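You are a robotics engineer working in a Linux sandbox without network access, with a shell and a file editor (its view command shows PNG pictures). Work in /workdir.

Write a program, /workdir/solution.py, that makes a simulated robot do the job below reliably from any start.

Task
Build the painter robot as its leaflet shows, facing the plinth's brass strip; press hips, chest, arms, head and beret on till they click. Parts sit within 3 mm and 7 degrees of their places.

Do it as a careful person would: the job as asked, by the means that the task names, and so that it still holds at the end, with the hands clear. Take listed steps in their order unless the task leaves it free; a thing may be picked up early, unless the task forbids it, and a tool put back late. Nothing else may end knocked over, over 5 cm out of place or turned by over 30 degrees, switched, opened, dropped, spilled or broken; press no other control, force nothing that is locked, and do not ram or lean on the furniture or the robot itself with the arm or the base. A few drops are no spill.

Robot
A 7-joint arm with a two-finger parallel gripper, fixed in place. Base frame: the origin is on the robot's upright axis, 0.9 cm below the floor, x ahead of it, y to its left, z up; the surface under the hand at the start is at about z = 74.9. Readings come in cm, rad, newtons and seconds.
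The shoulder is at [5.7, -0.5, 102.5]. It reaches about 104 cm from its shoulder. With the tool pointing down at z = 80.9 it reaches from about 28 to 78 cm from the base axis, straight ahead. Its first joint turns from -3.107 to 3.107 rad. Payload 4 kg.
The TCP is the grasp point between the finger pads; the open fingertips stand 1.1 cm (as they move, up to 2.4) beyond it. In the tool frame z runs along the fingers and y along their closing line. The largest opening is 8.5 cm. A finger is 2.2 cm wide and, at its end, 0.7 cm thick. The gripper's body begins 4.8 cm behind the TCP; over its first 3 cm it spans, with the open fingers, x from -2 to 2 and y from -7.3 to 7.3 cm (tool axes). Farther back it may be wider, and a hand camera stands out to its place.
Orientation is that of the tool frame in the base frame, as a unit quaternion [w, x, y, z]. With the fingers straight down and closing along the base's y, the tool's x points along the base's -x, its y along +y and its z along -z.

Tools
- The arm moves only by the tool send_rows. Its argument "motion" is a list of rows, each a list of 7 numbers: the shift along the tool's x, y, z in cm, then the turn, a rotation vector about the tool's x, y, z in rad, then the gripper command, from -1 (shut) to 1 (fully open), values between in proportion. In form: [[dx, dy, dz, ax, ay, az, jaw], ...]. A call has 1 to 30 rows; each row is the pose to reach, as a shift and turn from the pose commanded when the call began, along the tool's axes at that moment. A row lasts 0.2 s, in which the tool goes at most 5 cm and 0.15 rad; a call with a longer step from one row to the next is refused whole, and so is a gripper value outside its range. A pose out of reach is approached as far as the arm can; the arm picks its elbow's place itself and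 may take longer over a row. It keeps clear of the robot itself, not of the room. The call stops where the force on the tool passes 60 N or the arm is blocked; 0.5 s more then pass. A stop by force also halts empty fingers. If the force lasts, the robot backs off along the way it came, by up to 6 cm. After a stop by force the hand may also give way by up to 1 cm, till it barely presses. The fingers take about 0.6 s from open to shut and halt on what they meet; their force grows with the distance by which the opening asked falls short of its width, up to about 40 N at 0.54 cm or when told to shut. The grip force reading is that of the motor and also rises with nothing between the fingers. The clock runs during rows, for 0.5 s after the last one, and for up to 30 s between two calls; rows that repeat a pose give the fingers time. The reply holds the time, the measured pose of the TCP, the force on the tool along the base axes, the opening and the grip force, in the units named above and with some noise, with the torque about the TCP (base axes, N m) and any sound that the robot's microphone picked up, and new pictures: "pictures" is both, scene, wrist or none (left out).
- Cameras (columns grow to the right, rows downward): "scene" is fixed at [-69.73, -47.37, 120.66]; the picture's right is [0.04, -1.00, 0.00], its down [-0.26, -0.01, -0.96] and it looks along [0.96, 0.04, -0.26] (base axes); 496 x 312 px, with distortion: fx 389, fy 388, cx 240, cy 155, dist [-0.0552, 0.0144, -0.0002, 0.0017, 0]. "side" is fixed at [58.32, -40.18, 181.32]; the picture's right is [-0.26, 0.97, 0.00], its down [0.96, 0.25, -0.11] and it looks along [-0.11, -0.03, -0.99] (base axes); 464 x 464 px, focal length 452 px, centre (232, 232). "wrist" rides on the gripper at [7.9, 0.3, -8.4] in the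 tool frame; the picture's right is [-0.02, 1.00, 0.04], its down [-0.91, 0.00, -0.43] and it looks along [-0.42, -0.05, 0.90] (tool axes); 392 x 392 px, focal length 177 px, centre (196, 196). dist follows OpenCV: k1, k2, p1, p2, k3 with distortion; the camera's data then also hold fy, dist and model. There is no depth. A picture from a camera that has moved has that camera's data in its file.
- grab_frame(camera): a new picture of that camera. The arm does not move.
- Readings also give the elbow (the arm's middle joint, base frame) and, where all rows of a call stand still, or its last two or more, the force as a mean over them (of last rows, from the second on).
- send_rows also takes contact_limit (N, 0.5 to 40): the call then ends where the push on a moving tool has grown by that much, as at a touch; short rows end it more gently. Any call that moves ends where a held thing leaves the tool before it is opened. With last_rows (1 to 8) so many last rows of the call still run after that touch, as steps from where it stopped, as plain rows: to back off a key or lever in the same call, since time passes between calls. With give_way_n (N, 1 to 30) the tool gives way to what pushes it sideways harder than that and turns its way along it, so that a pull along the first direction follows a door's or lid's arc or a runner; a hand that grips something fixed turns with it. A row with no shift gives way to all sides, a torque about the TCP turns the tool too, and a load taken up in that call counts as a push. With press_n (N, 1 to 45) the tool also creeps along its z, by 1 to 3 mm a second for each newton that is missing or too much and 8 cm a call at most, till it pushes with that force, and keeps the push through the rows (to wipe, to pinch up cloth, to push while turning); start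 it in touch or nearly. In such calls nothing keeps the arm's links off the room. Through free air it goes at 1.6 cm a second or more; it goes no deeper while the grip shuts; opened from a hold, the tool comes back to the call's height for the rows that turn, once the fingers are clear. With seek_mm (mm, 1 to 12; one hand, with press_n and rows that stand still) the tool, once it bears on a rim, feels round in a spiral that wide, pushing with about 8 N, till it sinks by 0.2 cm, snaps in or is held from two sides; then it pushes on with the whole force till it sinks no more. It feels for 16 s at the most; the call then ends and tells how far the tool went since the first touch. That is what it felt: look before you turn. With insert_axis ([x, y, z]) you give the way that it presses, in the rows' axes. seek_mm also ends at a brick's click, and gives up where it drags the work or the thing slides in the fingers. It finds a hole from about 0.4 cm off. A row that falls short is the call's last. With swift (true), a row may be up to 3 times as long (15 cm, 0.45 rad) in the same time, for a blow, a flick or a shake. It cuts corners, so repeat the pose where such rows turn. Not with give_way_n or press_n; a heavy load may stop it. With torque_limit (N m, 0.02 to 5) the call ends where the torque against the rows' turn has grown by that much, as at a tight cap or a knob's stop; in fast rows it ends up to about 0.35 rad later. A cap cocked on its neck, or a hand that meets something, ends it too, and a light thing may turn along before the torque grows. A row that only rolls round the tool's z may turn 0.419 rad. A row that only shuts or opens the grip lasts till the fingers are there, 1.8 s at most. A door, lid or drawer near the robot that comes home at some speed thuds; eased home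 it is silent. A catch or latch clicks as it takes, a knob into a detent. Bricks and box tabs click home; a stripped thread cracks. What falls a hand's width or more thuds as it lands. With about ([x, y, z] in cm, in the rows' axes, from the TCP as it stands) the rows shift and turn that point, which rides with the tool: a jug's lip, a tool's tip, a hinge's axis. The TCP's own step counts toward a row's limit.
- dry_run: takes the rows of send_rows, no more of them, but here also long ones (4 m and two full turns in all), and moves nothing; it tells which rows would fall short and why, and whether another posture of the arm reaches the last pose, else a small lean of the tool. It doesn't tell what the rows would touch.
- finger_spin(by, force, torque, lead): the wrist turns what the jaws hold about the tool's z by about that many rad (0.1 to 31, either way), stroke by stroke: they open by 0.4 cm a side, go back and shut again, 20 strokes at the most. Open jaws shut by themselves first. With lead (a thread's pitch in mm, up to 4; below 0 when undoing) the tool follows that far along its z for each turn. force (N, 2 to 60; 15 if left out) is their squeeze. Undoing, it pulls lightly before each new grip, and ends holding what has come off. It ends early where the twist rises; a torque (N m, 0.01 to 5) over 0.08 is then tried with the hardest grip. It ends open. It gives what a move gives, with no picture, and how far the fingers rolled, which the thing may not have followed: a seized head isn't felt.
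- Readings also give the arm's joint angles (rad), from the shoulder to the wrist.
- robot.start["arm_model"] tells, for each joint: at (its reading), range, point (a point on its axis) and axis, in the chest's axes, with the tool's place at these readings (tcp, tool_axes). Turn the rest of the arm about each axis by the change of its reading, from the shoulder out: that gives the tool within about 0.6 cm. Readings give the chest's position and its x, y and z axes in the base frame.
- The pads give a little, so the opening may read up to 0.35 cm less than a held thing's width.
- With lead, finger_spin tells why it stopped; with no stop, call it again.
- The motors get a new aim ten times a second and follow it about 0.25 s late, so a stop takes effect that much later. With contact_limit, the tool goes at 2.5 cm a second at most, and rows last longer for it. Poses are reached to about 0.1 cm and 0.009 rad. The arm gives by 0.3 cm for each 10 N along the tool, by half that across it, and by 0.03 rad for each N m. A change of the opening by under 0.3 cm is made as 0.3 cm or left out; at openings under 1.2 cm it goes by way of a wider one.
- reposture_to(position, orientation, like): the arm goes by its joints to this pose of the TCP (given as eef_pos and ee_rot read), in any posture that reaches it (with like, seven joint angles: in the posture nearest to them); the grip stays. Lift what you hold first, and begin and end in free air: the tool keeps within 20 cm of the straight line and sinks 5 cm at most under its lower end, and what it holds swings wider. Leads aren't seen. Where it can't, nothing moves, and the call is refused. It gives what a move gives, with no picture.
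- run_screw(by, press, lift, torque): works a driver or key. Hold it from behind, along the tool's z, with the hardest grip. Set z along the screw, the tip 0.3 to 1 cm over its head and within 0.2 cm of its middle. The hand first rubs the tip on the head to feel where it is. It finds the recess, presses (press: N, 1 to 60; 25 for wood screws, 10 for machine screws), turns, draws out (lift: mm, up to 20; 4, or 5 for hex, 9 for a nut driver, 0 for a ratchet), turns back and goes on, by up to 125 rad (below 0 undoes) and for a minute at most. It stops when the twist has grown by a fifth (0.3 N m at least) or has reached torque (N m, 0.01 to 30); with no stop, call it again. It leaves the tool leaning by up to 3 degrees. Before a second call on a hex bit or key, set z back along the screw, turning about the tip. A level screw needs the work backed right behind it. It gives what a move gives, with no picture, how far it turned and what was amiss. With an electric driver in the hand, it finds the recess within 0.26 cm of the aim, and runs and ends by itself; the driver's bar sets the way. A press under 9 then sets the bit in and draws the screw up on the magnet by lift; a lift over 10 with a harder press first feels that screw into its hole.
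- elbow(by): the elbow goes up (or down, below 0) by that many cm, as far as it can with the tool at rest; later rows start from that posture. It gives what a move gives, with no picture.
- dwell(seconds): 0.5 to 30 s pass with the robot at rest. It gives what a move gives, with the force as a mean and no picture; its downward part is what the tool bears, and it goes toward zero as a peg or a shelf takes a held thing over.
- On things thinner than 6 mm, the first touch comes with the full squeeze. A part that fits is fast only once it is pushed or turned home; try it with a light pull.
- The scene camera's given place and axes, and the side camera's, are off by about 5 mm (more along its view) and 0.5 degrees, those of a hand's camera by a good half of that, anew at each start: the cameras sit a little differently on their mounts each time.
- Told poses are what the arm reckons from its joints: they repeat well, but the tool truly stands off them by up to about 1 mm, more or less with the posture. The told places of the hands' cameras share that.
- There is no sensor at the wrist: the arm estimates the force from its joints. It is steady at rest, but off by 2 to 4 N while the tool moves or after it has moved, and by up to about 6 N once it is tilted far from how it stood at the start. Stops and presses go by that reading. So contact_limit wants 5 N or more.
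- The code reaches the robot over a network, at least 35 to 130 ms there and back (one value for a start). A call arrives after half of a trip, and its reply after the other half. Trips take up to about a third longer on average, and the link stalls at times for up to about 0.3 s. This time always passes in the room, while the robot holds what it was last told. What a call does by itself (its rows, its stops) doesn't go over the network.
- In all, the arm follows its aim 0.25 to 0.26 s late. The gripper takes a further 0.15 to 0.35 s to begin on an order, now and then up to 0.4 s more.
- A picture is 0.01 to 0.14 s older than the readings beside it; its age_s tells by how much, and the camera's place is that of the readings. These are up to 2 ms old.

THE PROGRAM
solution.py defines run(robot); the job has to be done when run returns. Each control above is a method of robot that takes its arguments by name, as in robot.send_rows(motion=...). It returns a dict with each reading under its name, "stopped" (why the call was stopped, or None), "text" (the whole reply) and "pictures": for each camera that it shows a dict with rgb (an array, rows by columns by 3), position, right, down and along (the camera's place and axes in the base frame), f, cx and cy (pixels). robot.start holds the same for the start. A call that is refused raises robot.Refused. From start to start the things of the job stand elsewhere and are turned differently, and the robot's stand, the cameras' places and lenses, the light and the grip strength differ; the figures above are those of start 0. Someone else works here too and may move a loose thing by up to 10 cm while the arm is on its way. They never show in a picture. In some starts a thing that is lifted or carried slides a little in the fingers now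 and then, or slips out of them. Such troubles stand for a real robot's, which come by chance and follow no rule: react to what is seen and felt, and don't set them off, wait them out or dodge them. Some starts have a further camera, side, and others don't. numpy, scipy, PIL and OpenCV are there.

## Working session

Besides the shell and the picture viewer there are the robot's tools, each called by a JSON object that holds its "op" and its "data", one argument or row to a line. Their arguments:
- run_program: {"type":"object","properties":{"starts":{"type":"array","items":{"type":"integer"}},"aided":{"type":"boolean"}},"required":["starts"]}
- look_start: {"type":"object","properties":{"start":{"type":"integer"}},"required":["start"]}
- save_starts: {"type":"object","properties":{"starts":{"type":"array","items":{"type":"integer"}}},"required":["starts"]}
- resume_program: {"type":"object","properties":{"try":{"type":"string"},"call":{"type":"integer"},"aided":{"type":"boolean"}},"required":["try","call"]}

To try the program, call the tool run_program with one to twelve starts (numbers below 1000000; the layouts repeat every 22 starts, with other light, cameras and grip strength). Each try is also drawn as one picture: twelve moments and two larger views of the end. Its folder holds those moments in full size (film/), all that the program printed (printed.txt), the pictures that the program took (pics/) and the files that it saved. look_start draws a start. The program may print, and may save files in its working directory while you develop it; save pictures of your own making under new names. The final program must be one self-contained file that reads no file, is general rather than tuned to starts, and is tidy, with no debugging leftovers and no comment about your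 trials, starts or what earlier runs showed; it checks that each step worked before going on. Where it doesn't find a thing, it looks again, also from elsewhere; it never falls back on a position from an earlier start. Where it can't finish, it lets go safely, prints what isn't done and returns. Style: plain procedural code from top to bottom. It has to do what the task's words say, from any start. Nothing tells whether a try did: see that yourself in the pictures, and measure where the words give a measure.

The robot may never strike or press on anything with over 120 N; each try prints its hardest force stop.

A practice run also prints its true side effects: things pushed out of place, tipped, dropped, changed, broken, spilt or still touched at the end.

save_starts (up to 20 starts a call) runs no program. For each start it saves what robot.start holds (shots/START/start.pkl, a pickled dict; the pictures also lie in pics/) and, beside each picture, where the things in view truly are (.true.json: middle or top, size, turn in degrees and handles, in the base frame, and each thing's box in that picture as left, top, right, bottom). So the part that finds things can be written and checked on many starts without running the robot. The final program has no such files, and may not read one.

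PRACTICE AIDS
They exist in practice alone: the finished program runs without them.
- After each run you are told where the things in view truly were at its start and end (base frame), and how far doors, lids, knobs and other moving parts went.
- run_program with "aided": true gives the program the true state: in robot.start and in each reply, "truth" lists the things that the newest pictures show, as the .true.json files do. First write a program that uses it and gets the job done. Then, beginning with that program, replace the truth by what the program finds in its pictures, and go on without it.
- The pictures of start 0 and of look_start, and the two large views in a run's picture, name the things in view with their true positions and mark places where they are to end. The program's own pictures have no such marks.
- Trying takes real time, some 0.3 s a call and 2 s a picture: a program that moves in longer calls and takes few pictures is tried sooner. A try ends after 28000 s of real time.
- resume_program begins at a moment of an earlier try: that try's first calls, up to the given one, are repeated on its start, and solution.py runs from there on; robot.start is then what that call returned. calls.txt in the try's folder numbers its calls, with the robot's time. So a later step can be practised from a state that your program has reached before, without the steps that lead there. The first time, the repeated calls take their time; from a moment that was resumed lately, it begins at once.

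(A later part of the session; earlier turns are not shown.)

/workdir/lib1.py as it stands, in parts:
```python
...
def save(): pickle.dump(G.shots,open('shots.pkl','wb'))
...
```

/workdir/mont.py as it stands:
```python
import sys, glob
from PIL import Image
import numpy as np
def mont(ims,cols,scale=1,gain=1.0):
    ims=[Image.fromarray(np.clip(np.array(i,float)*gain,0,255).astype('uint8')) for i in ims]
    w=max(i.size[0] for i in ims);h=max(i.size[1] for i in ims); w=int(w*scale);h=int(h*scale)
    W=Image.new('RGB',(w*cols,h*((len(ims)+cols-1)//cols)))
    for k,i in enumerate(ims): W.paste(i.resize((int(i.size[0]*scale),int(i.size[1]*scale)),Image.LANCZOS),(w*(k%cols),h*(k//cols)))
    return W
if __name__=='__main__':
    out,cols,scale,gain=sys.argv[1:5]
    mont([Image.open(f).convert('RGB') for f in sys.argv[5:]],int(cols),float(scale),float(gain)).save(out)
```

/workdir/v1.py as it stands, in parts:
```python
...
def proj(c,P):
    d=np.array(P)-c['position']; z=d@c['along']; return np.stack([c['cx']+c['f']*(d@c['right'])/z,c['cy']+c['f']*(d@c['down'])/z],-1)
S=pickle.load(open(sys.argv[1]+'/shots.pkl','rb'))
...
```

View /workdir/pics/a.png

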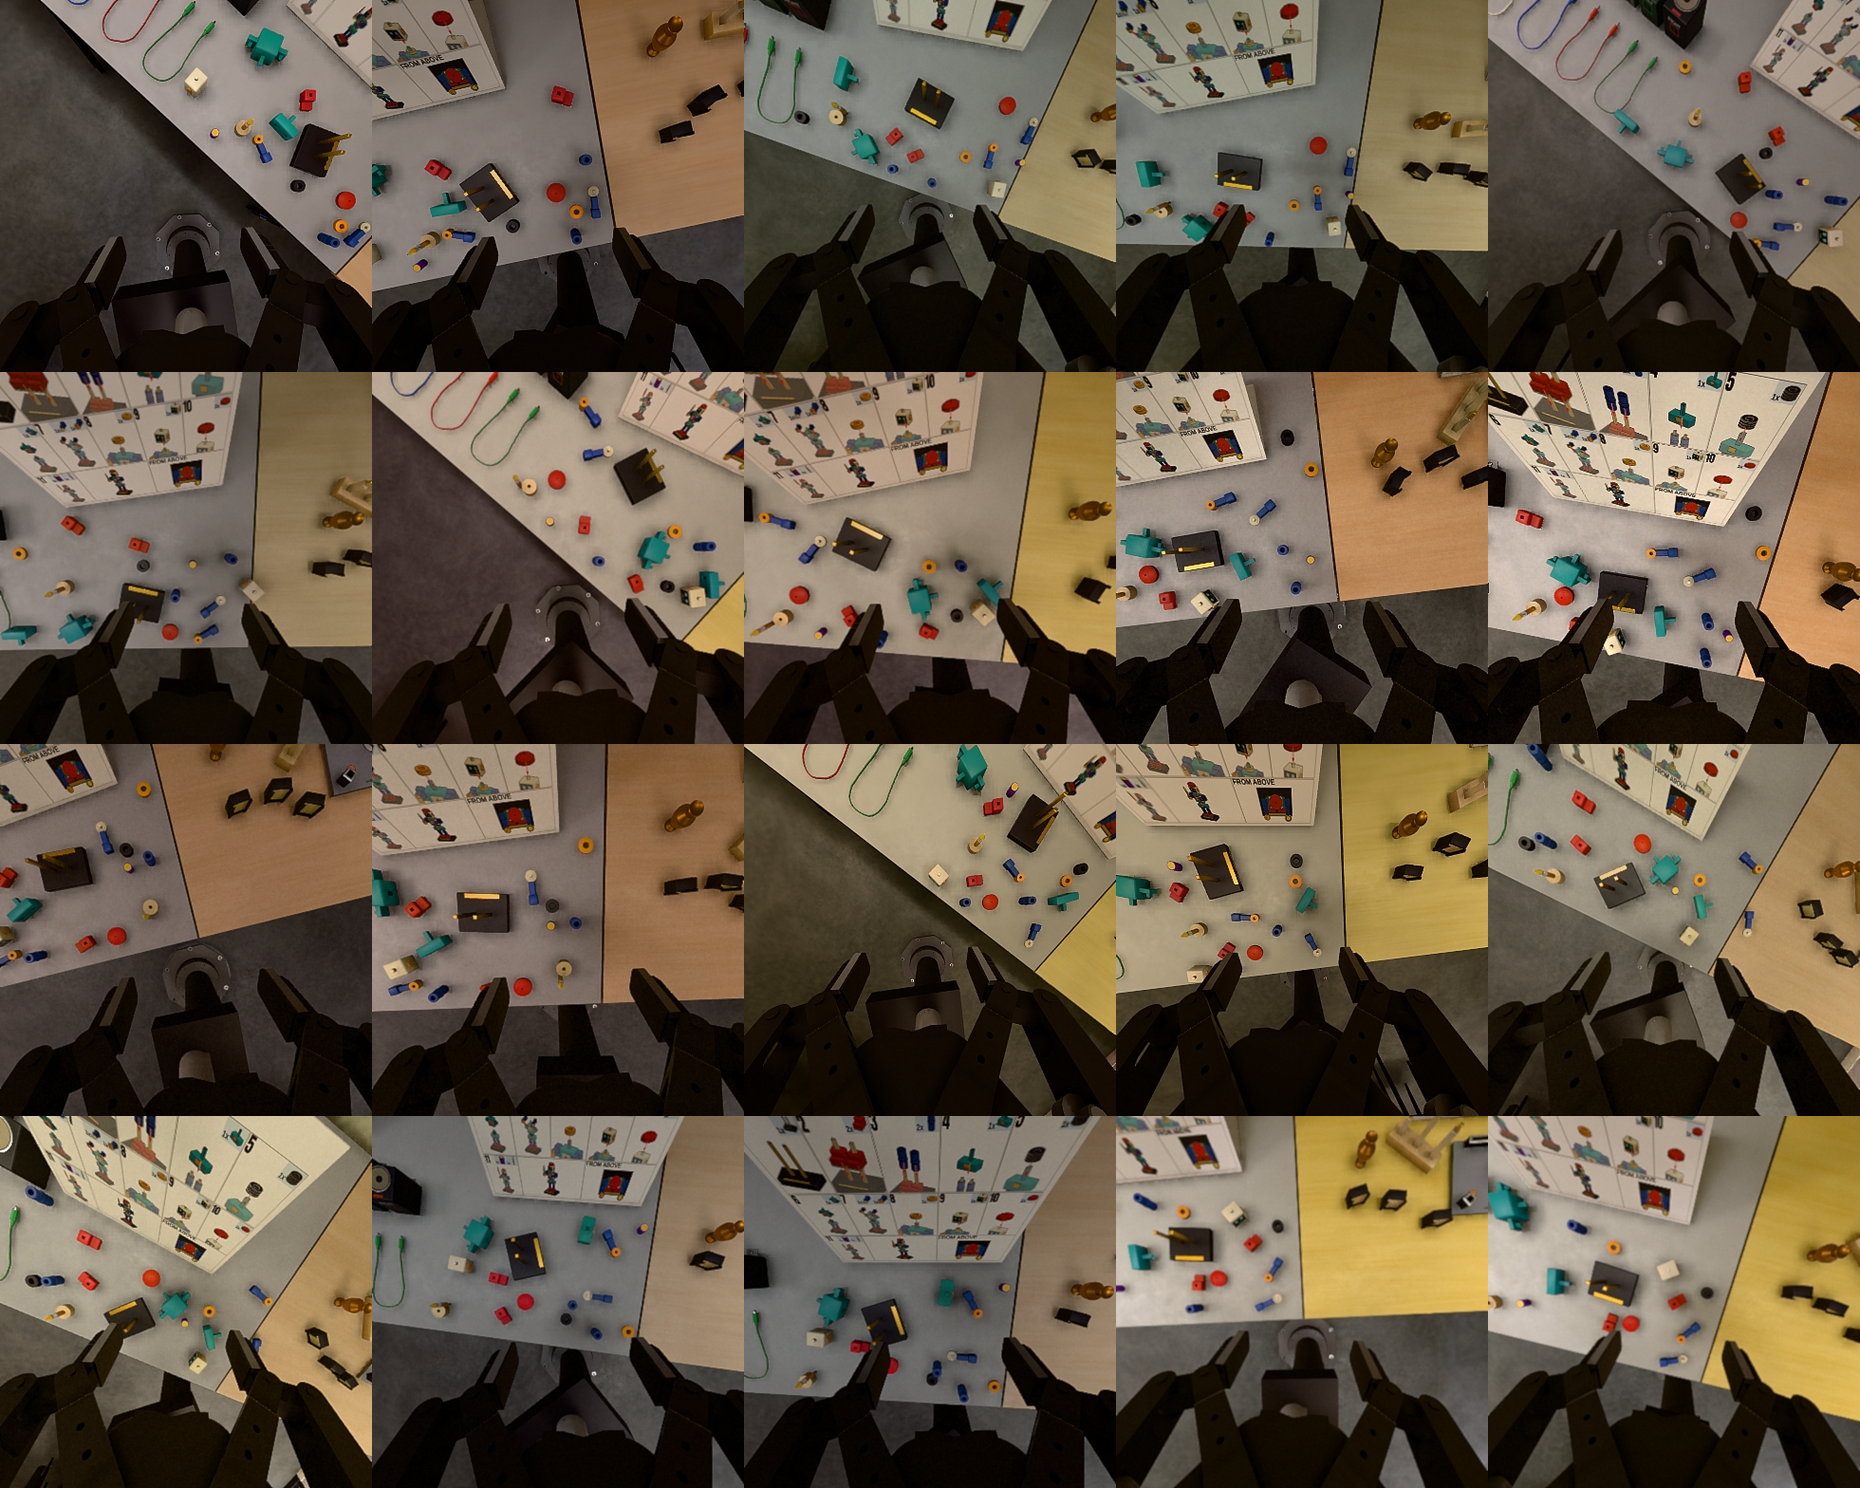

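```bash
mkdir -p /workdir/src; cd /workdir; cat > src/10_basics.py <<'E'
"""Builds the painter robot on its plinth, step by step as the leaflet shows.

Lengths are in cm, angles in rad and forces in N. A pose is a 4 x 4 matrix. In a part's own
frame the origin is the mouth of its socket, z is up and the figure's front is along -y.
"""
import itertools
from types import SimpleNamespace as Record

import cv2
import numpy as np
from scipy import ndimage
from scipy.spatial import ConvexHull
from scipy.spatial.transform import Rotation

# ---------------------------------------------------------------- poses

X, Y, Z = np.eye(3)
PI = np.pi
norm = np.linalg.norm
inv = np.linalg.inv


def unit(v):
    return np.asarray(v, float) / (norm(v, axis=-1, keepdims=True) + 1e-12)


def wrap(angle, period=2 * PI):
    return (angle + period / 2) % period - period / 2


def pose(place=(0, 0, 0), turn=(0, 0, 0)):
    T = np.eye(4)
    T[:3, :3] = cv2.Rodrigues(np.array(turn, float))[0]
    T[:3, 3] = place
    return T


def spin(axis, angle):
    return pose(turn=axis * angle)


def moved(T, place):
    T = T.copy()
    T[:3, 3] = place
    return T


def apply(T, points):
    return np.asarray(points) @ T[:3, :3].T + T[:3, 3]


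def turn_of(T):
    return Rotation.from_matrix(T[:3, :3]).as_rotvec()


def nudged(T, step, about):
    """T shifted by step[:3] and turned by step[3:] about a point, all in the outer frame."""
    return pose(about + step[:3], step[3:]) @ pose(-about) @ T


def between(A, B, share):
    turn = turn_of(inv(A) @ B)
    return moved(A @ pose(turn=turn * share), A[:3, 3] + (B[:3, 3] - A[:3, 3]) * share)


def lean_of(T):
    return np.arccos(np.clip(T[2, 2], -1, 1))

E
cat > src/15_shapes.py <<'E'

# ---------------------------------------------------------------- shapes

RED, BLUE, TEAL, ORANGE, YELLOW, PURPLE, CREAM, WOOD, BRASS, BLACK, HOLE, STEEL, HAND = range(13)


def solid(colour, points):
    """A convex piece of one colour."""
    points = np.array(points, float)
    planes = np.unique(np.round(ConvexHull(points).equations, 5), axis=0)
    low, high = points.min(0), points.max(0)
    middle = (low + high) / 2
    return Record(colour=colour, points=points, planes=planes, middle=middle,
                  half=(high - low) / 2, radius=norm(points - middle, axis=1).max())


def box(colour, xs, ys, zs, bevel=0.0):
    spans = np.array([xs, ys, zs], float)
    signs = np.array(list(itertools.product((-1, 1), repeat=3)))
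    corners = spans.mean(1) + signs * (np.ptp(spans, axis=1) / 2 - bevel)
    if not bevel:
        return solid(colour, corners)
    ways = unit(list(itertools.product((0, 1), repeat=3))[1:])
    return solid(colour, (corners[:, None] + bevel * signs[:, None] * ways).reshape(-1, 3))


def lathe(colour, profile, at=np.eye(4)):
    """A round piece from (radius, height) pairs."""
    angles = np.arange(32) * PI / 16
    return solid(colour, apply(at, [(r * np.cos(a), r * np.sin(a), z)
                                    for r, z in profile for a in angles]))


def drum(colour, radius, low, high, at=np.eye(4)):
    return lathe(colour, [(radius, low), (radius, high)], at)


def span(half, middle=0.0):
    return middle - half, middle + half

E
cat > src/30_vision.py <<'E'

# ---------------------------------------------------------------- outlines


def project(view, points):
    local = (points - view.T[:3, 3]) @ view.T[:3, :3]
    depth = local[..., 2]
    return local[..., :2] / np.maximum(depth, 1e-3)[..., None] * view.f + view.centre, depth


def rays(view, pixels):
    flat = (np.asarray(pixels, float) - view.centre) / view.f
    return unit(np.concatenate([flat, np.ones_like(flat[..., :1])], -1) @ view.T[:3, :3].T)


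def on_plane(view, pixels, height):
    ways = rays(view, pixels)
    return view.T[:3, 3] + ways * (height - view.T[2, 3]) / np.minimum(ways[..., 2:], -0.02)


def sample(image, pixels):
    """The image's values at an (n, m, 2) array of pixel places."""
    return cv2.remap(image, pixels.astype(np.float32), None, cv2.INTER_LINEAR,
                     borderMode=cv2.BORDER_REPLICATE)


def cast(origin, ways, bodies):
    """Distance, colour, body number and piece number of what each ray meets first."""
    reach = np.full(len(ways), np.inf)
    hit = np.full((len(ways), 3), -1)
    for b, (solids, T) in enumerate(bodies):
        start = (origin - T[:3, 3]) @ T[:3, :3]
        local = ways @ T[:3, :3]
        for k, piece in enumerate(solids):
            offset = piece.middle - start
            near = np.flatnonzero(offset @ offset - np.maximum(local @ offset, 0) ** 2
                                  < piece.radius ** 2)
            if not len(near):
                continue
            slope = local[near] @ piece.planes[:, :3].T + 1e-12
            t = -(piece.planes[:, :3] @ start + piece.planes[:, 3]) / slope
            enter = np.where(slope < 0, t, -np.inf).max(1)
            leave = np.where(slope > 0, t, np.inf).min(1)
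            first = (enter < leave) & (enter > 0) & (enter < reach[near])
            reach[near[first]] = enter[first]
            hit[near[first]] = piece.colour, b, k
    return reach, hit[:, 0], hit[:, 1], hit[:, 2]


def outline(view, solids, T, others, count=160):
    """Points on the colour edges of a body that the view should show."""
    rings = []
    for k, piece in enumerate(solids):
        pixels, depth = project(view, apply(T, piece.points))
        if depth.min() > 1.5:
            ring = cv2.convexHull(pixels.astype(np.float32), returnPoints=False)[:, 0]
            ring = np.append(ring, ring[0])
            sides = np.diff(pixels[ring], axis=0)
            rings.append((k, piece.points[ring], sides, np.r_[0, np.cumsum(norm(sides, axis=1))]))
    step = max(1.2, sum(ring[3][-1] for ring in rings) / count)
    points, normals, pieces = [np.zeros((0, 3))], [np.zeros((0, 2))], [np.zeros(0, int)]
    for k, corners, sides, run in rings:
        at = np.arange(step / 2, run[-1], step)
        i = np.searchsorted(run, at) - 1
        share = ((at - run[i]) / (run[i + 1] - run[i]))[:, None]
        points.append(corners[i] * (1 - share) + corners[i + 1] * share)
        normals.append(unit(sides[i, ::-1] * (1, -1)))
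        pieces.append(np.full(len(at), k))
    points, normals, pieces = map(np.concatenate, (points, normals, pieces))
    world = apply(T, points)
    pixels = project(view, world)[0]
    n = len(points)
    probes = np.r_[pixels - 0.8 * normals, pixels + 1.2 * normals]
    reach, colour, body, piece = cast(view.T[:3, 3], rays(view, probes), [(solids, T)] + others)
    hidden = (reach[n:] < norm(world - view.T[:3, 3], axis=1) - 0.7) & (body[n:] > 0)
    keep = (body[:n] == 0) & (piece[:n] == pieces) & (colour[:n] != colour[n:]) & ~hidden
    keep &= ((pixels > 3) & (pixels < view.size - 4)).all(1)
    return Record(points=points[keep], pixels=pixels[keep], normals=normals[keep],
                  inner=colour[:n][keep], outer=colour[n:][keep], step=step)


def find_edges(view, line, window):
    """For each outline point: how far out its edge truly lies (pixels), and how clear it is."""
    offsets = np.arange(-window - 2.5, window + 2.6, 0.5)
    grid = line.pixels[:, None] + line.normals[:, None] * offsets[:, None]
    shade = sample(view.shade, grid)
    like = np.zeros(grid.shape[:2], np.float32)
    for colour in np.unique(line.inner):
        rows = line.inner == colour
        like[rows] = sample(view.like[colour], grid[rows])
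    at = np.arange(5, len(offsets) - 5)
    inside = (like[:, at - 2] + like[:, at - 3] + like[:, at - 5]) / 3
    outside = (like[:, at + 2] + like[:, at + 3] + like[:, at + 5]) / 3
    jump = shade[:, at + 3] - shade[:, at - 3]
    slope = norm(shade[:, at + 1] - shade[:, at - 1], axis=2)
    sharp = np.minimum(slope, 0.8 * norm(jump, axis=2))
    fits = inside * (1.15 - outside)
    dark = np.isin(line.inner, (HOLE, BLACK)) & (line.outer != HAND)
    fits[line.inner == HOLE] = 0.8
    fits[dark] *= jump[dark].sum(2) > 0
    merit = fits * sharp / (sharp + 0.12) * np.exp(-0.5 * (offsets[at] / (1.1 * window)) ** 2)
    best = merit.argmax(1)
    rows = np.arange(len(best))
    along = np.einsum('nmc,nc->nm', np.diff(shade, axis=1), unit(jump[rows, best]))
    middles = offsets[:-1] + 0.25
    found = offsets[at][best]
    for _ in range(3):
        weight = np.maximum(along, 0) * np.clip(1.75 - abs(middles - found[:, None]), 0, 0.5)
        found = (weight @ middles + 1e-9 * found) / (weight.sum(1) + 1e-9)
    clear = fits[rows, best] * sharp[rows, best] / (sharp[rows, best] + 0.06)
    return found, np.clip((clear - 0.06) / 0.4, 0, 1)


def edge_slopes(view, world, normals):
    """How far each outline point moves along its normal (pixels) for each cm in the room."""
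    local = (world - view.T[:3, 3]) @ view.T[:3, :3]
    towards = -(normals * local[:, :2]).sum(1) / local[:, 2]
    return (np.c_[normals, towards] * view.f / local[:, 2:]) @ view.T[:3, :3].T

E
cat > geo.py <<'E'
# dev: parametrised models
exec(''.join(open(f'/workdir/src/{n}.py').read() for n in ('10_basics','15_shapes','30_vision')))
import pickle
P0=dict(
plinth=dict(h=1.8,b=0.25,sx=4.3,sy0=-4.2,sy1=-3.2,sh=0.06,rx=1.8,ry=0.75,rw=0.4,rb=0.08,top=10.45),
boot=dict(b=0.25,th=1.4,tb=0.25,ty=-3.4,hole=0.45,sole=0.2,w=1.5,h=2.4),
leg=dict(r=1.2,k=1.25,hole=0.6,h=4.6,kz=2.3,c=0.05),
ring=dict(r=1.7,rt=1.6,hole=0.75,h=1.6,z=0.2),
collar=dict(r=1.75,rb=1.7,rt=1.55,z=0.7,hole=0.75,h=1.0),
hips=dict(b=0.3,h=2.4,pw=0.5,pb=0.08,top=5.2,w=3.5,d=1.8),
chest=dict(b=0.4,h=5.2,w=3.0,d=2.1,nw=0.5,top=7.4,sx=5.4,sy=1.1,z0=2.0,z1=3.0,sb=0.15,px=4.3,pw=0.4,pz=4.0),
fist=dict(w=1.1,d=1.2,h=2.0,b=0.25,fw=0.8,f0=0.2,f1=1.8,fb=0.25,fy=-4.3,y=-5.3,r=1.2,z0=0.0,z1=2.0,hole=0.42),
palm=dict(w=1.1,d=1.2,h=2.0,b=0.25,fw=0.8,f0=0.2,f1=1.8,fb=0.25,fy=-4.4,y=-5.8,r=1.4,z0=0.0,z1=0.7,pr=0.35,pz=1.4),
head=dict(w=2.5,d=2.0,h=4.0,b=0.35,er=0.8,ez=2.0,ex=2.7,pr=0.45,top=4.8,fx=2.1,f0=0.5,f1=3.4),
beret=dict(r0=2.3,r=2.5,z=1.0,r2=1.5,z2=1.5,z3=1.7),
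pot=dict(r=1.1,rb=1.1,h=2.4,yr=0.9),
brush=dict(r0=0.35,z0=1.6,r1=0.6,z1=4.6,z2=5.6,rb=0.7,zb=6.2,top=7.6,r2=0.6),
stand=dict(r=2.0,h=2.0,hole=0.42))
def build(n,p):
    p=Record(**p)
    if n=='plinth': return [box(BLACK,span(6),span(4.75),(0,p.h),p.b),box(BRASS,span(p.sx),(p.sy0,p.sy1),(p.h-0.001,p.h+max(p.sh,0.005)))]+[box(BRASS,span(p.rw,x),span(p.rw,p.ry),(p.h-0.2,p.top),p.rb) for x in(-p.rx,p.rx)]
    if n=='boot': return [box(RED,span(p.w),span(p.w),(0,p.h),p.b),box(RED,span(p.w),(p.ty,-1.2),(0,p.th),p.tb),box(CREAM,span(p.w),(p.ty,-1.3),(0,p.sole)),box(HOLE,span(p.hole),span(p.hole),(p.h,p.h+0.005))]
    if n=='leg': return [lathe(BLUE,[(p.r-p.c,0),(p.r,0.1),(p.r,1.7)]),lathe(BLUE,[(1.05,1.7),(p.k,p.kz),(1.05,2.9)]),lathe(BLUE,[(p.r,2.9),(p.r,p.h-0.1),(p.r-p.c,p.h)]),drum(HOLE,p.hole,p.h,p.h+0.005)]
    if n=='ring': return [lathe(BLACK,[(p.rt,0),(p.r,p.z),(p.r,p.h-p.z),(p.rt,p.h)])]
    if n=='collar': return [lathe(ORANGE,[(p.rb,0),(p.r,p.z),(p.rt,p.h)]),drum(HOLE,p.hole,p.h,p.h+0.005)]
    if n=='hips': return [box(TEAL,span(p.w),span(p.d),(0,p.h),p.b),box(TEAL,span(p.pw),span(p.pw),(2,p.top),p.pb)]
    if n=='chest': return [box(TEAL,span(p.w),span(p.d),(0,p.h),p.b),box(TEAL,span(p.nw),span(p.nw),(5,p.top),0.08),box(TEAL,span(p.sx),span(p.sy),(p.z0,p.z1),p.sb)]+[box(TEAL,span(p.pw,x),span(p.pw),(2.8,p.pz),0.08) for x in(-p.px,p.px)]
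    if n in('fist','palm'):
        s=[box(BLUE,span(p.w),span(p.d),(0,p.h),p.b),box(BLUE,span(p.fw),(p.fy,-0.9),(p.f0,p.f1),p.fb)]; at=pose((0,p.y,0))
        return s+([drum(ORANGE,p.r,p.z0,p.z1,at),drum(HOLE,p.hole,p.z1,p.z1+0.005,at)] if n=='fist' else [drum(CREAM,p.r,p.z0,p.z1,at),drum(CREAM,p.pr,0.5,p.pz,at)])
    if n=='head': return [box(CREAM,span(p.w),span(p.d),(0,p.h),p.b),drum(ORANGE,p.er,-p.ex,p.ex,pose((0,0,p.ez),Y*PI/2)),drum(CREAM,p.pr,3.5,p.top),box(BLACK,span(p.fx),(-p.d-0.02,-p.d),(p.f0,p.f1))]
    if n=='beret': return [lathe(RED,[(p.r0,0),(p.r,p.z),(p.r2,p.z2),(0.3,p.z3)]),drum(RED,0.2,1.5,2.2)]
    if n=='pot': return [lathe(PURPLE,[(p.rb,0),(p.r,p.h)]),drum(YELLOW,p.yr,p.h,p.h+0.005)]
    if n=='brush': return [drum(ORANGE,p.r0,0,p.z0),drum(ORANGE,p.r1,p.z0,p.z1),drum(STEEL,p.r2,p.z1,p.z2),lathe(YELLOW,[(p.r2-0.03,p.z2),(p.rb,p.zb),(0.05,p.top)])]
    if n=='stand': return [drum(WOOD,p.r,0,p.h),drum(HOLE,p.hole,p.h,p.h+0.005)]
KIND={'maquette plinth':'plinth','robot boot':'boot','robot leg':'leg','ribbed waist ring':'ring','robot collar':'collar','tiny paint pot':'pot','tiny paintbrush':'brush','robot hip block':'hips','robot chest':'chest','robot arm with a fist':'fist','robot arm with a flat hand':'palm','robot head':'head','robot beret':'beret','brush stand':'stand'}
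def middle(solids):
    p=np.concatenate([s.points for s in solids]); return (p.min(0)+p.max(0))/2
def true_pose(t,solids):
    T=spin(Z,np.radians(t['yaw']))@spin(X,np.radians(t['tilt']))
    return pose(t['centre'])@T@pose(-middle(solids))
def cam_T(c):
    T=np.eye(4); T[:3,:3]=Rotation.from_matrix(np.c_[c['right'],c['down'],c['along']]).as_matrix(); T[:3,3]=c['position']; return T
def bare_view(c): return Record(T=cam_T(c),f=c['f'],centre=np.array([c['cx'],c['cy']])-0.5,size=np.array(c['rgb'].shape[1::-1]),rgb=c['rgb'])
def load(run): return pickle.load(open(f'/workdir/runs/{run}/shots.pkl','rb'))
E
cat > col.py <<'E'
from geo import *
import glob, collections
M={n:build(n,P0[n]) for n in P0}
names='RED BLUE TEAL ORANGE YELLOW PURPLE CREAM WOOD BRASS BLACK HOLE STEEL'.split()
out=collections.defaultdict(list)
for run in [r.split('/')[-1] for r in sorted(glob.glob('runs/007_*'))]:
    S=[c for c in load(run) if c['tag'][0]=='pl']; px=collections.defaultdict(list); tab=[]
    for c in S:
        v=bare_view(c); ts=[t for t in c['truth'] if t['name'] in KIND]
        B=[(M[KIND[t['name']]],true_pose(t,M[KIND[t['name']]])) for t in ts]
        g=np.stack(np.meshgrid(np.arange(392),np.arange(225)),-1)
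        r,col,b,k=cast(v.T[:3,3],rays(v,g.reshape(-1,2)),B); lab=(col+20*b).reshape(225,392)
        for l in np.unique(lab):
            if l<0: continue
            m=ndimage.binary_erosion(lab==l,iterations=3)
            px[(names[l%20],KIND[ts[l//20]['name']])].append(c['rgb'][:225][m])
        W=on_plane(v,g,74.2); m=(norm(W-ts[0]['centre'],axis=-1)<14)&(lab<0); tab.append(np.median(c['rgb'][:225][m],0))
    w=np.median(tab,0); print(run,w,np.std(np.array(tab)/np.mean(tab,1)[:,None],0).round(3),np.mean(tab,1).round())
    for k,p in px.items():
        p=np.concatenate(p)
        if len(p)<15: continue
        hsv=cv2.cvtColor((p/w).astype(np.float32)[None],cv2.COLOR_RGB2HSV)[0]; hsv[:,0]=(hsv[:,0]+30)%360-30
        out[k].append(np.percentile(hsv,[15,50,85],axis=0))
for k in sorted(out):
    a=np.array(out[k]); print(k,len(a),' '.join('%s [%.2f (%.2f..%.2f) %.2f]'%(n,a[:,0,i].min(),a[:,1,i].min(),a[:,1,i].max(),a[:,2,i].max()) for i,n in enumerate('HSV')))
E
python3 col.py
```

```text
007_start22 [131.  121.5 115. ] [0.005 0.001 0.004] [134. 108. 118. 122. 123. 125. 127. 135. 114. 110.]
007_start24 [116.5 119.5 112. ] [0.003 0.003 0.004] [121. 116. 113. 113. 117. 117. 116. 132.  94. 106.]
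007_start27 [125.  116.5 110.5] [0.004 0.002 0.004] [123. 112. 102. 104. 117. 118. 132. 119. 134. 110.]
007_start29 [140.  125.  107.5] [0.003 0.003 0.005] [144. 126. 122. 122. 132. 120. 142. 134. 120. 115.]
007_start30 [154.5 141.5 131. ] [0.006 0.003 0.005] [157. 141. 126. 136. 158. 144. 156. 149. 133. 121.]
007_start32 [120. 105.  98.] [0.005 0.003 0.005] [119. 110.  98. 101. 117. 106. 112. 120. 104. 105.]
007_start33 [135.  121.5  95. ] [0.004 0.004 0.007] [119. 111. 107. 117. 117. 115. 132. 119. 117. 118.]
007_start37 [151.5 142.5 124. ] [0.004 0.002 0.004] [152. 137. 127. 115. 144. 138. 153. 144. 141. 120.]
007_start42 [103.5 103.  101.5] [0.005 0.003 0.004] [105. 103. 101. 110. 110. 101. 102. 104.  92.  85.]
007_start43 [148.5 139.  125.5] [0.007 0.004 0.01 ] [149. 129. 134. 130. 149. 142. 154. 142. 134. 132.]
('BLACK', 'head') 4 H [16.80 (40.91..90.43) 177.69] S [0.04 (0.09..0.59) 0.84] V [0.06 (0.10..0.79) 1.18]
('BLACK', 'plinth') 10 H [-12.87 (8.80..279.60) 311.01] S [0.06 (0.14..0.52) 0.79] V [0.12 (0.18..0.31) 0.46]
('BLACK', 'ring') 9 H [-16.37 (0.00..305.14) 321.02] S [0.03 (0.16..0.48) 1.00] V [0.02 (0.07..0.36) 1.01]
('BLUE', 'fist') 10 H [99.67 (217.69..228.46) 231.77] S [0.01 (0.58..0.85) 1.00] V [0.40 (0.75..1.06) 1.21]
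('BLUE', 'leg') 10 H [216.74 (218.53..225.42) 229.88] S [0.43 (0.76..0.95) 1.00] V [0.33 (0.44..0.64) 1.13]
('BLUE', 'palm') 10 H [43.52 (218.71..228.84) 230.38] S [0.04 (0.60..0.78) 0.95] V [0.33 (0.79..0.98) 1.11]
('BRASS', 'plinth') 10 H [24.25 (37.84..44.72) 48.69] S [0.27 (0.77..0.93) 1.00] V [0.16 (0.35..0.67) 1.71]
('CREAM', 'head') 10 H [35.08 (37.85..54.89) 58.68] S [0.10 (0.15..0.22) 0.46] V [0.59 (1.00..1.52) 1.75]
('CREAM', 'palm') 9 H [36.64 (38.29..53.16) 56.54] S [0.02 (0.15..0.24) 0.43] V [0.78 (1.21..1.56) 1.64]
('HOLE', 'boot') 9 H [-6.13 (-3.65..13.84) 15.64] S [0.46 (0.68..1.00) 1.00] V [0.21 (0.28..1.29) 1.49]
('HOLE', 'collar') 5 H [12.05 (25.31..41.36) 42.15] S [0.19 (0.49..0.95) 1.00] V [0.32 (0.42..1.38) 1.43]
('HOLE', 'fist') 3 H [11.72 (15.06..27.05) 30.69] S [0.44 (0.74..0.98) 1.00] V [0.17 (0.21..0.42) 0.49]
('HOLE', 'leg') 6 H [222.58 (223.61..235.83) 240.00] S [0.51 (0.64..1.00) 1.00] V [0.02 (0.08..0.87) 1.16]
('ORANGE', 'brush') 9 H [30.34 (34.93..39.81) 47.27] S [0.03 (0.32..0.97) 0.99] V [0.56 (0.67..1.02) 1.56]
('ORANGE', 'collar') 10 H [31.39 (33.54..41.94) 42.64] S [0.60 (0.77..0.98) 1.00] V [0.47 (1.29..1.73) 1.78]
('ORANGE', 'fist') 10 H [26.51 (32.30..40.99) 41.90] S [0.02 (0.80..0.97) 1.00] V [0.48 (0.97..1.73) 1.84]
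('ORANGE', 'head') 4 H [30.02 (31.26..39.71) 41.29] S [0.21 (0.28..1.00) 1.00] V [0.65 (0.76..1.06) 1.11]
('PURPLE', 'pot') 10 H [40.71 (276.43..285.56) 297.29] S [0.27 (0.78..0.98) 1.00] V [0.31 (0.46..0.76) 1.47]
('RED', 'beret') 10 H [-5.85 (-4.11..13.77) 14.67] S [0.45 (0.86..0.98) 1.00] V [0.75 (0.90..1.42) 1.57]
('RED', 'boot') 10 H [-6.73 (-4.50..12.91) 14.05] S [0.53 (0.74..0.97) 1.00] V [0.59 (1.00..1.26) 1.56]
('STEEL', 'brush') 3 H [16.58 (32.97..49.13) 226.63] S [0.01 (0.23..0.87) 1.00] V [0.80 (0.90..1.18) 1.34]
('TEAL', 'chest') 10 H [168.95 (171.62..186.12) 187.52] S [0.51 (0.63..0.93) 1.00] V [0.38 (0.53..1.07) 1.19]
('TEAL', 'hips') 10 H [172.58 (173.57..189.65) 190.88] S [0.21 (0.55..0.96) 1.00] V [0.35 (0.52..1.16) 1.26]
('WOOD', 'stand') 4 H [36.38 (37.85..39.72) 41.61] S [0.20 (0.32..0.36) 0.68] V [0.60 (1.26..1.43) 1.61]
('YELLOW', 'brush') 8 H [41.51 (45.22..51.87) 237.10] S [0.01 (0.03..1.00) 1.00] V [0.88 (1.06..1.32) 1.45]
('YELLOW', 'pot') 7 H [31.35 (47.04..52.67) 267.27] S [0.04 (0.45..0.99) 1.00] V [0.90 (1.38..1.66) 1.68]
```

```bash
cd /workdir; cat > src/25_colour.py <<'E'

# ---------------------------------------------------------------- colours

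# Hue, its leeway (degrees), least and most saturation, least brightness; the table is white.
PAINTS = {RED: (4, 16, 0.42, 2, 0.2), BLUE: (223, 18, 0.3, 2, 0.1), TEAL: (180, 19, 0.3, 2, 0.1),
          ORANGE: (36, 12, 0.58, 2, 0.35), YELLOW: (49, 10, 0.55, 2, 0.5),
          PURPLE: (283, 24, 0.4, 2, 0.15), CREAM: (45, 22, 0.09, 0.62, 0.4),
          WOOD: (38, 12, 0.2, 0.8, 0.45), BRASS: (41, 15, 0.4, 2, 0.15)}


def ramp(value, middle, width):
    return np.clip((value - middle) / width + 0.5, 0, 1)


def develop(view, white):
    """Adds to a view how much each pixel looks like each paint."""
    balanced = (view.rgb / white).astype(np.float32)
    hue, saturation, value = cv2.split(cv2.cvtColor(balanced, cv2.COLOR_RGB2HSV))
    view.shade = balanced
    view.like = np.zeros((HAND + 1,) + hue.shape, np.float32)
    for colour, (middle, leeway, least, most, darkest) in PAINTS.items():
        view.like[colour] = (ramp(abs(wrap(hue - middle, 360)), leeway, -8)
                             * ramp(saturation, least, 0.04 + 0.3 * least)
                             * ramp(saturation, most, -0.15) * ramp(value, darkest, 0.1)
                             * ramp(saturation * value, min(least, 0.15), 0.08))
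    view.like[BLACK] = ramp(value, 0.55, -0.4) * ramp(saturation * value, 0.17, -0.1)
    view.like[HOLE] = ramp(value, 0.7, -0.4)
    view.like[STEEL] = ramp(saturation, 0.45, -0.2)
    return view

E
sed -i "s/('10_basics','15_shapes','30_vision')/('10_basics','15_shapes','25_colour','30_vision')/" geo.py
cat > fitgeo.py <<'E'
from geo import *
import glob, copy, sys, re
from mont import mont
src=open('src/30_vision.py').read()
o=src[src.index('def outline'):src.index('def find_edges')].replace('def outline','def outline2').replace('piece.points[ring]','piece.ext[ring]').replace('np.zeros((0, 3))','np.zeros((0, solids[0].ext.shape[1]))').replace('apply(T, points)','apply(T, points[:,:3])')
exec(o)
FIX=dict(plinth=[],boot=['w','h','ty','sole'],leg=['h'],ring=['h'],collar=['h'],hips=['w','d'],chest=['d','sx'],fist=['w','h'],palm=['w','h'],head=['d'],beret=[],pot=['h'],brush=['top'],stand=['h'])
P=copy.deepcopy(P0)
def white_of(S):
    return np.median([np.median(c['rgb'][:220].reshape(-1,3),0) for c in S],0)
inst=[];cams={}
for run in ['005_start2','005_start3']+['007_start%d'%s for s in (22,27,30,33,43)]:
    S=load(run); cams[run]=np.zeros(6)
    if run<'006':
        w=white_of(S)
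        for i in sorted({c['tag'][0] for c in S}):
            cs=[c for c in S if c['tag'][0]==i]
            t=min([t for t in cs[3]['truth'] if t['name']==cs[3]['tag'][1]],key=lambda t:norm(np.array(t['centre'])-cs[3]['read']['eef_pos']))
            if norm((np.array(t['centre'])-cs[3]['read']['eef_pos'])[:2])>1: continue
            n=KIND[t['name']]; vs=[develop(bare_view(c),w) for c in cs]
            inst.append(Record(run=run,n=n,T=true_pose(t,build(n,P[n])),vs=vs,oth=[]))
            if n=='brush' and run=='005_start3':
                T=pose((0,0,-0.4))@inst[-1].T; inst[-1].oth=[(build('stand',P['stand']),T)]
                inst.append(Record(run=run,n='stand',T=T,vs=vs,oth=[(build(n,P[n]),inst[-1].T)]))
    else:
        cs=[c for c in S if c['tag'][0]=='pl']; w=white_of(cs)
        t=[t for t in cs[0]['truth'] if 'plinth' in t['name']][0]
        inst.append(Record(run=run,n='plinth',T=true_pose(t,build('plinth',P['plinth'])),vs=[develop(bare_view(c),w) for c in cs],oth=[]))
    del S
for I in inst:
    for v in I.vs: v.T0=getattr(v,'T0',v.T)
idx={};N=0
for r in cams: idx[r]=N;N+=6
for I in inst: I.i=N;N+=4
free={n:[k for k in P[n] if k not in FIX[n]] for n in P}
for n in P: idx[n]=N;N+=len(free[n])
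for it,win in enumerate([9,7,5,4,4,3,3,2,2,2,2,2]):
    H=np.zeros((N,N));g=np.zeros(N);M={}
    for n in P:
        M[n]=build(n,P[n]); ds=[build(n,{**P[n],k:P[n][k]+1e-3}) for k in free[n]]
        for j,s in enumerate(M[n]): s.ext=np.concatenate([s.points]+[(d[j].points-s.points)/1e-3 for d in ds],1)
        for j,k in enumerate(free[n]):
            w=1e6 if it<3 else 1/0.2**2; H[idx[n]+j,idx[n]+j]+=w; g[idx[n]+j]+=w*(P0[n][k]-P[n][k])
    for r in cams:
        w=1/np.array([.2]*3+[.004]*3)**2; s=slice(idx[r],idx[r]+6); H[s,s]+=np.diag(w); g[s]-=w*cams[r]
    rep=[]
    for I in inst:
        rs=[];I.dbg=[]
        for v in I.vs:
            v.T=v.T0@pose(cams[I.run][:3],cams[I.run][3:])
            L=outline2(v,M[I.n],I.T,I.oth,300); d,c=find_edges(v,L,win); W=apply(I.T,L.points[:,:3]); G=edge_slopes(v,W,L.normals)
            I.dbg.append((L,d,c))
            Gc=G@v.T[:3,:3]; Wc=apply(inv(v.T),W)
            J=np.c_[-Gc,-np.cross(Wc,Gc),G,np.cross(W-I.T[:3,3],G)[:,2],np.einsum('nkc,nc->nk',L.points[:,3:].reshape(len(d),-1,3),G@I.T[:3,:3])]
            ii=np.r_[idx[I.run]+np.arange(6),I.i+np.arange(4),idx[I.n]+np.arange(len(free[I.n]))]
            w=c/(1+(d/(win/4))**2); H[np.ix_(ii,ii)]+=J.T@(J*w[:,None]); g[ii]+=J.T@(w*d); rs+=list(abs(d[c>0.3]))
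        rep.append('%s %.2f'%(I.n,np.median(rs)))
    x=np.linalg.solve(H+1e-3*np.eye(N),g)
    for r in cams: cams[r]+=x[idx[r]:idx[r]+6]
    for I in inst: I.T=nudged(I.T,np.r_[x[I.i:I.i+3],0,0,x[I.i+3]],I.T[:3,3])
    for n in P:
        for j,k in enumerate(free[n]): P[n][k]+=x[idx[n]+j]
print(rep)
for r in cams: print(r,cams[r].round(4),[round(float(apply(I.T,np.concatenate([s.points for s in M[I.n]]))[:,2].min()),2) for I in inst if I.run==r])
for n in P: print(n,' '.join('%s=%.3f'%kv for kv in P[n].items()))
ims=[]
for I in inst:
  if I.run=='005_start3' or I.n in('beret','brush'):
    for j in (1,3):
        v=I.vs[j];L,d,c=I.dbg[j]; lo=L.pixels.min(0)-5;hi=L.pixels.max(0)+5; s=300/(hi-lo).max()
        im=cv2.warpAffine(v.rgb,np.array([[s,0,-lo[0]*s],[0,s,-lo[1]*s]]),(300,300),flags=cv2.INTER_CUBIC)
        for p,cc,dd in zip(L.pixels,c,d): cv2.circle(im,tuple(np.round((p-lo)*s).astype(int)),1,(0,255,0) if cc>0.3 and abs(dd)<0.6 else (255,0,255),-1)
        ims.append(im)
mont(ims,6,1,1.4).save('pics/a.png')
E
time python3 fitgeo.py
```

```text
['plinth 0.28', 'boot 0.21', 'boot 0.25', 'leg 0.24', 'ring 0.11', 'collar 0.19', 'pot 0.16', 'brush 0.22', 'hips 0.19', 'chest 0.19', 'fist 0.22', 'palm 0.19', 'head 0.25', 'beret 0.17', 'plinth 0.30', 'boot 0.19', 'leg 0.16', 'boot 0.20', 'leg 0.19', 'ring 0.11', 'collar 0.13', 'pot 0.13', 'brush 0.19', 'stand 0.22', 'hips 0.19', 'chest 0.17', 'fist 0.17', 'palm 0.17', 'head 0.22', 'plinth 0.20', 'plinth 0.20', 'plinth 0.25', 'plinth 0.19', 'plinth 0.23']
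005_start2 [-0.0479  0.0241  0.1261 -0.0052  0.0023  0.0007] [74.93, 74.65, 74.64, 74.59, 74.64, 74.56, 74.66, 74.7, 74.64, 74.64, 74.65, 74.65, 74.59, 74.78]
005_start3 [ 0.0903 -0.3695 -0.1499 -0.0041 -0.0008  0.0032] [74.6, 74.33, 74.3, 74.35, 74.3, 74.33, 74.26, 74.34, 74.79, 74.3, 74.34, 74.33, 74.33, 74.33, 74.27]
007_start22 [ 0.1529 -0.0088 -0.1656  0.003  -0.001  -0.0016] [74.6]
007_start27 [-0.1559 -0.1541 -1.035   0.0042  0.004   0.0013] [73.77]
007_start30 [ 0.0093  0.156  -0.0661  0.0029 -0.0045 -0.0003] [73.87]
007_start33 [ 0.3879 -0.1767  0.0983  0.0038 -0.0086  0.0046] [74.89]
007_start43 [ 1.611e-01  6.500e-02 -4.873e-01 -2.400e-03 -1.000e-04  2.800e-03] [75.09]
plinth h=1.922 b=0.310 sx=4.033 sy0=-4.538 sy1=-3.476 sh=0.121 rx=1.909 ry=0.263 rw=0.417 rb=0.041 top=10.091
boot b=0.317 th=1.445 tb=0.396 ty=-3.400 hole=0.400 sole=0.200 w=1.500 h=2.400
leg r=1.244 k=1.354 hole=0.623 h=4.600 kz=2.181 c=0.048
ring r=1.697 rt=1.591 hole=0.750 h=1.600 z=0.108
collar r=1.800 rb=1.730 rt=1.765 z=0.951 hole=0.742 h=1.000
hips b=0.298 h=2.394 pw=0.505 pb=0.059 top=5.157 w=3.500 d=1.800
chest b=0.368 h=5.175 w=2.892 d=2.100 nw=0.505 top=7.363 sx=5.400 sy=1.109 z0=1.995 z1=3.175 sb=0.190 px=4.312 pw=0.401 pz=4.254
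fist w=1.100 d=1.199 h=2.000 b=0.301 fw=0.790 f0=0.012 f1=1.599 fb=0.294 fy=-4.341 y=-5.410 r=1.193 z0=0.029 z1=1.727 hole=0.419
palm w=1.100 d=1.189 h=2.000 b=0.293 fw=0.790 f0=-0.001 f1=1.587 fb=0.303 fy=-4.393 y=-5.758 r=1.381 z0=0.062 z1=0.768 pr=0.350 pz=1.400
head w=2.400 d=2.000 h=4.048 b=0.373 er=0.784 ez=2.162 ex=2.703 pr=0.450 top=4.800 fx=1.974 f0=0.807 f1=3.439
beret r0=2.492 r=2.502 z=0.893 r2=1.500 z2=1.500 z3=1.700
pot r=1.109 rb=1.060 h=2.400 yr=0.902
brush r0=0.377 z0=1.530 r1=0.646 z1=4.331 z2=5.446 rb=0.695 zb=6.045 top=7.600 r2=0.644
stand r=1.982 h=2.000 hole=0.420
real	0m16.488s
user	0m14.281s
sys	0m2.147s
```

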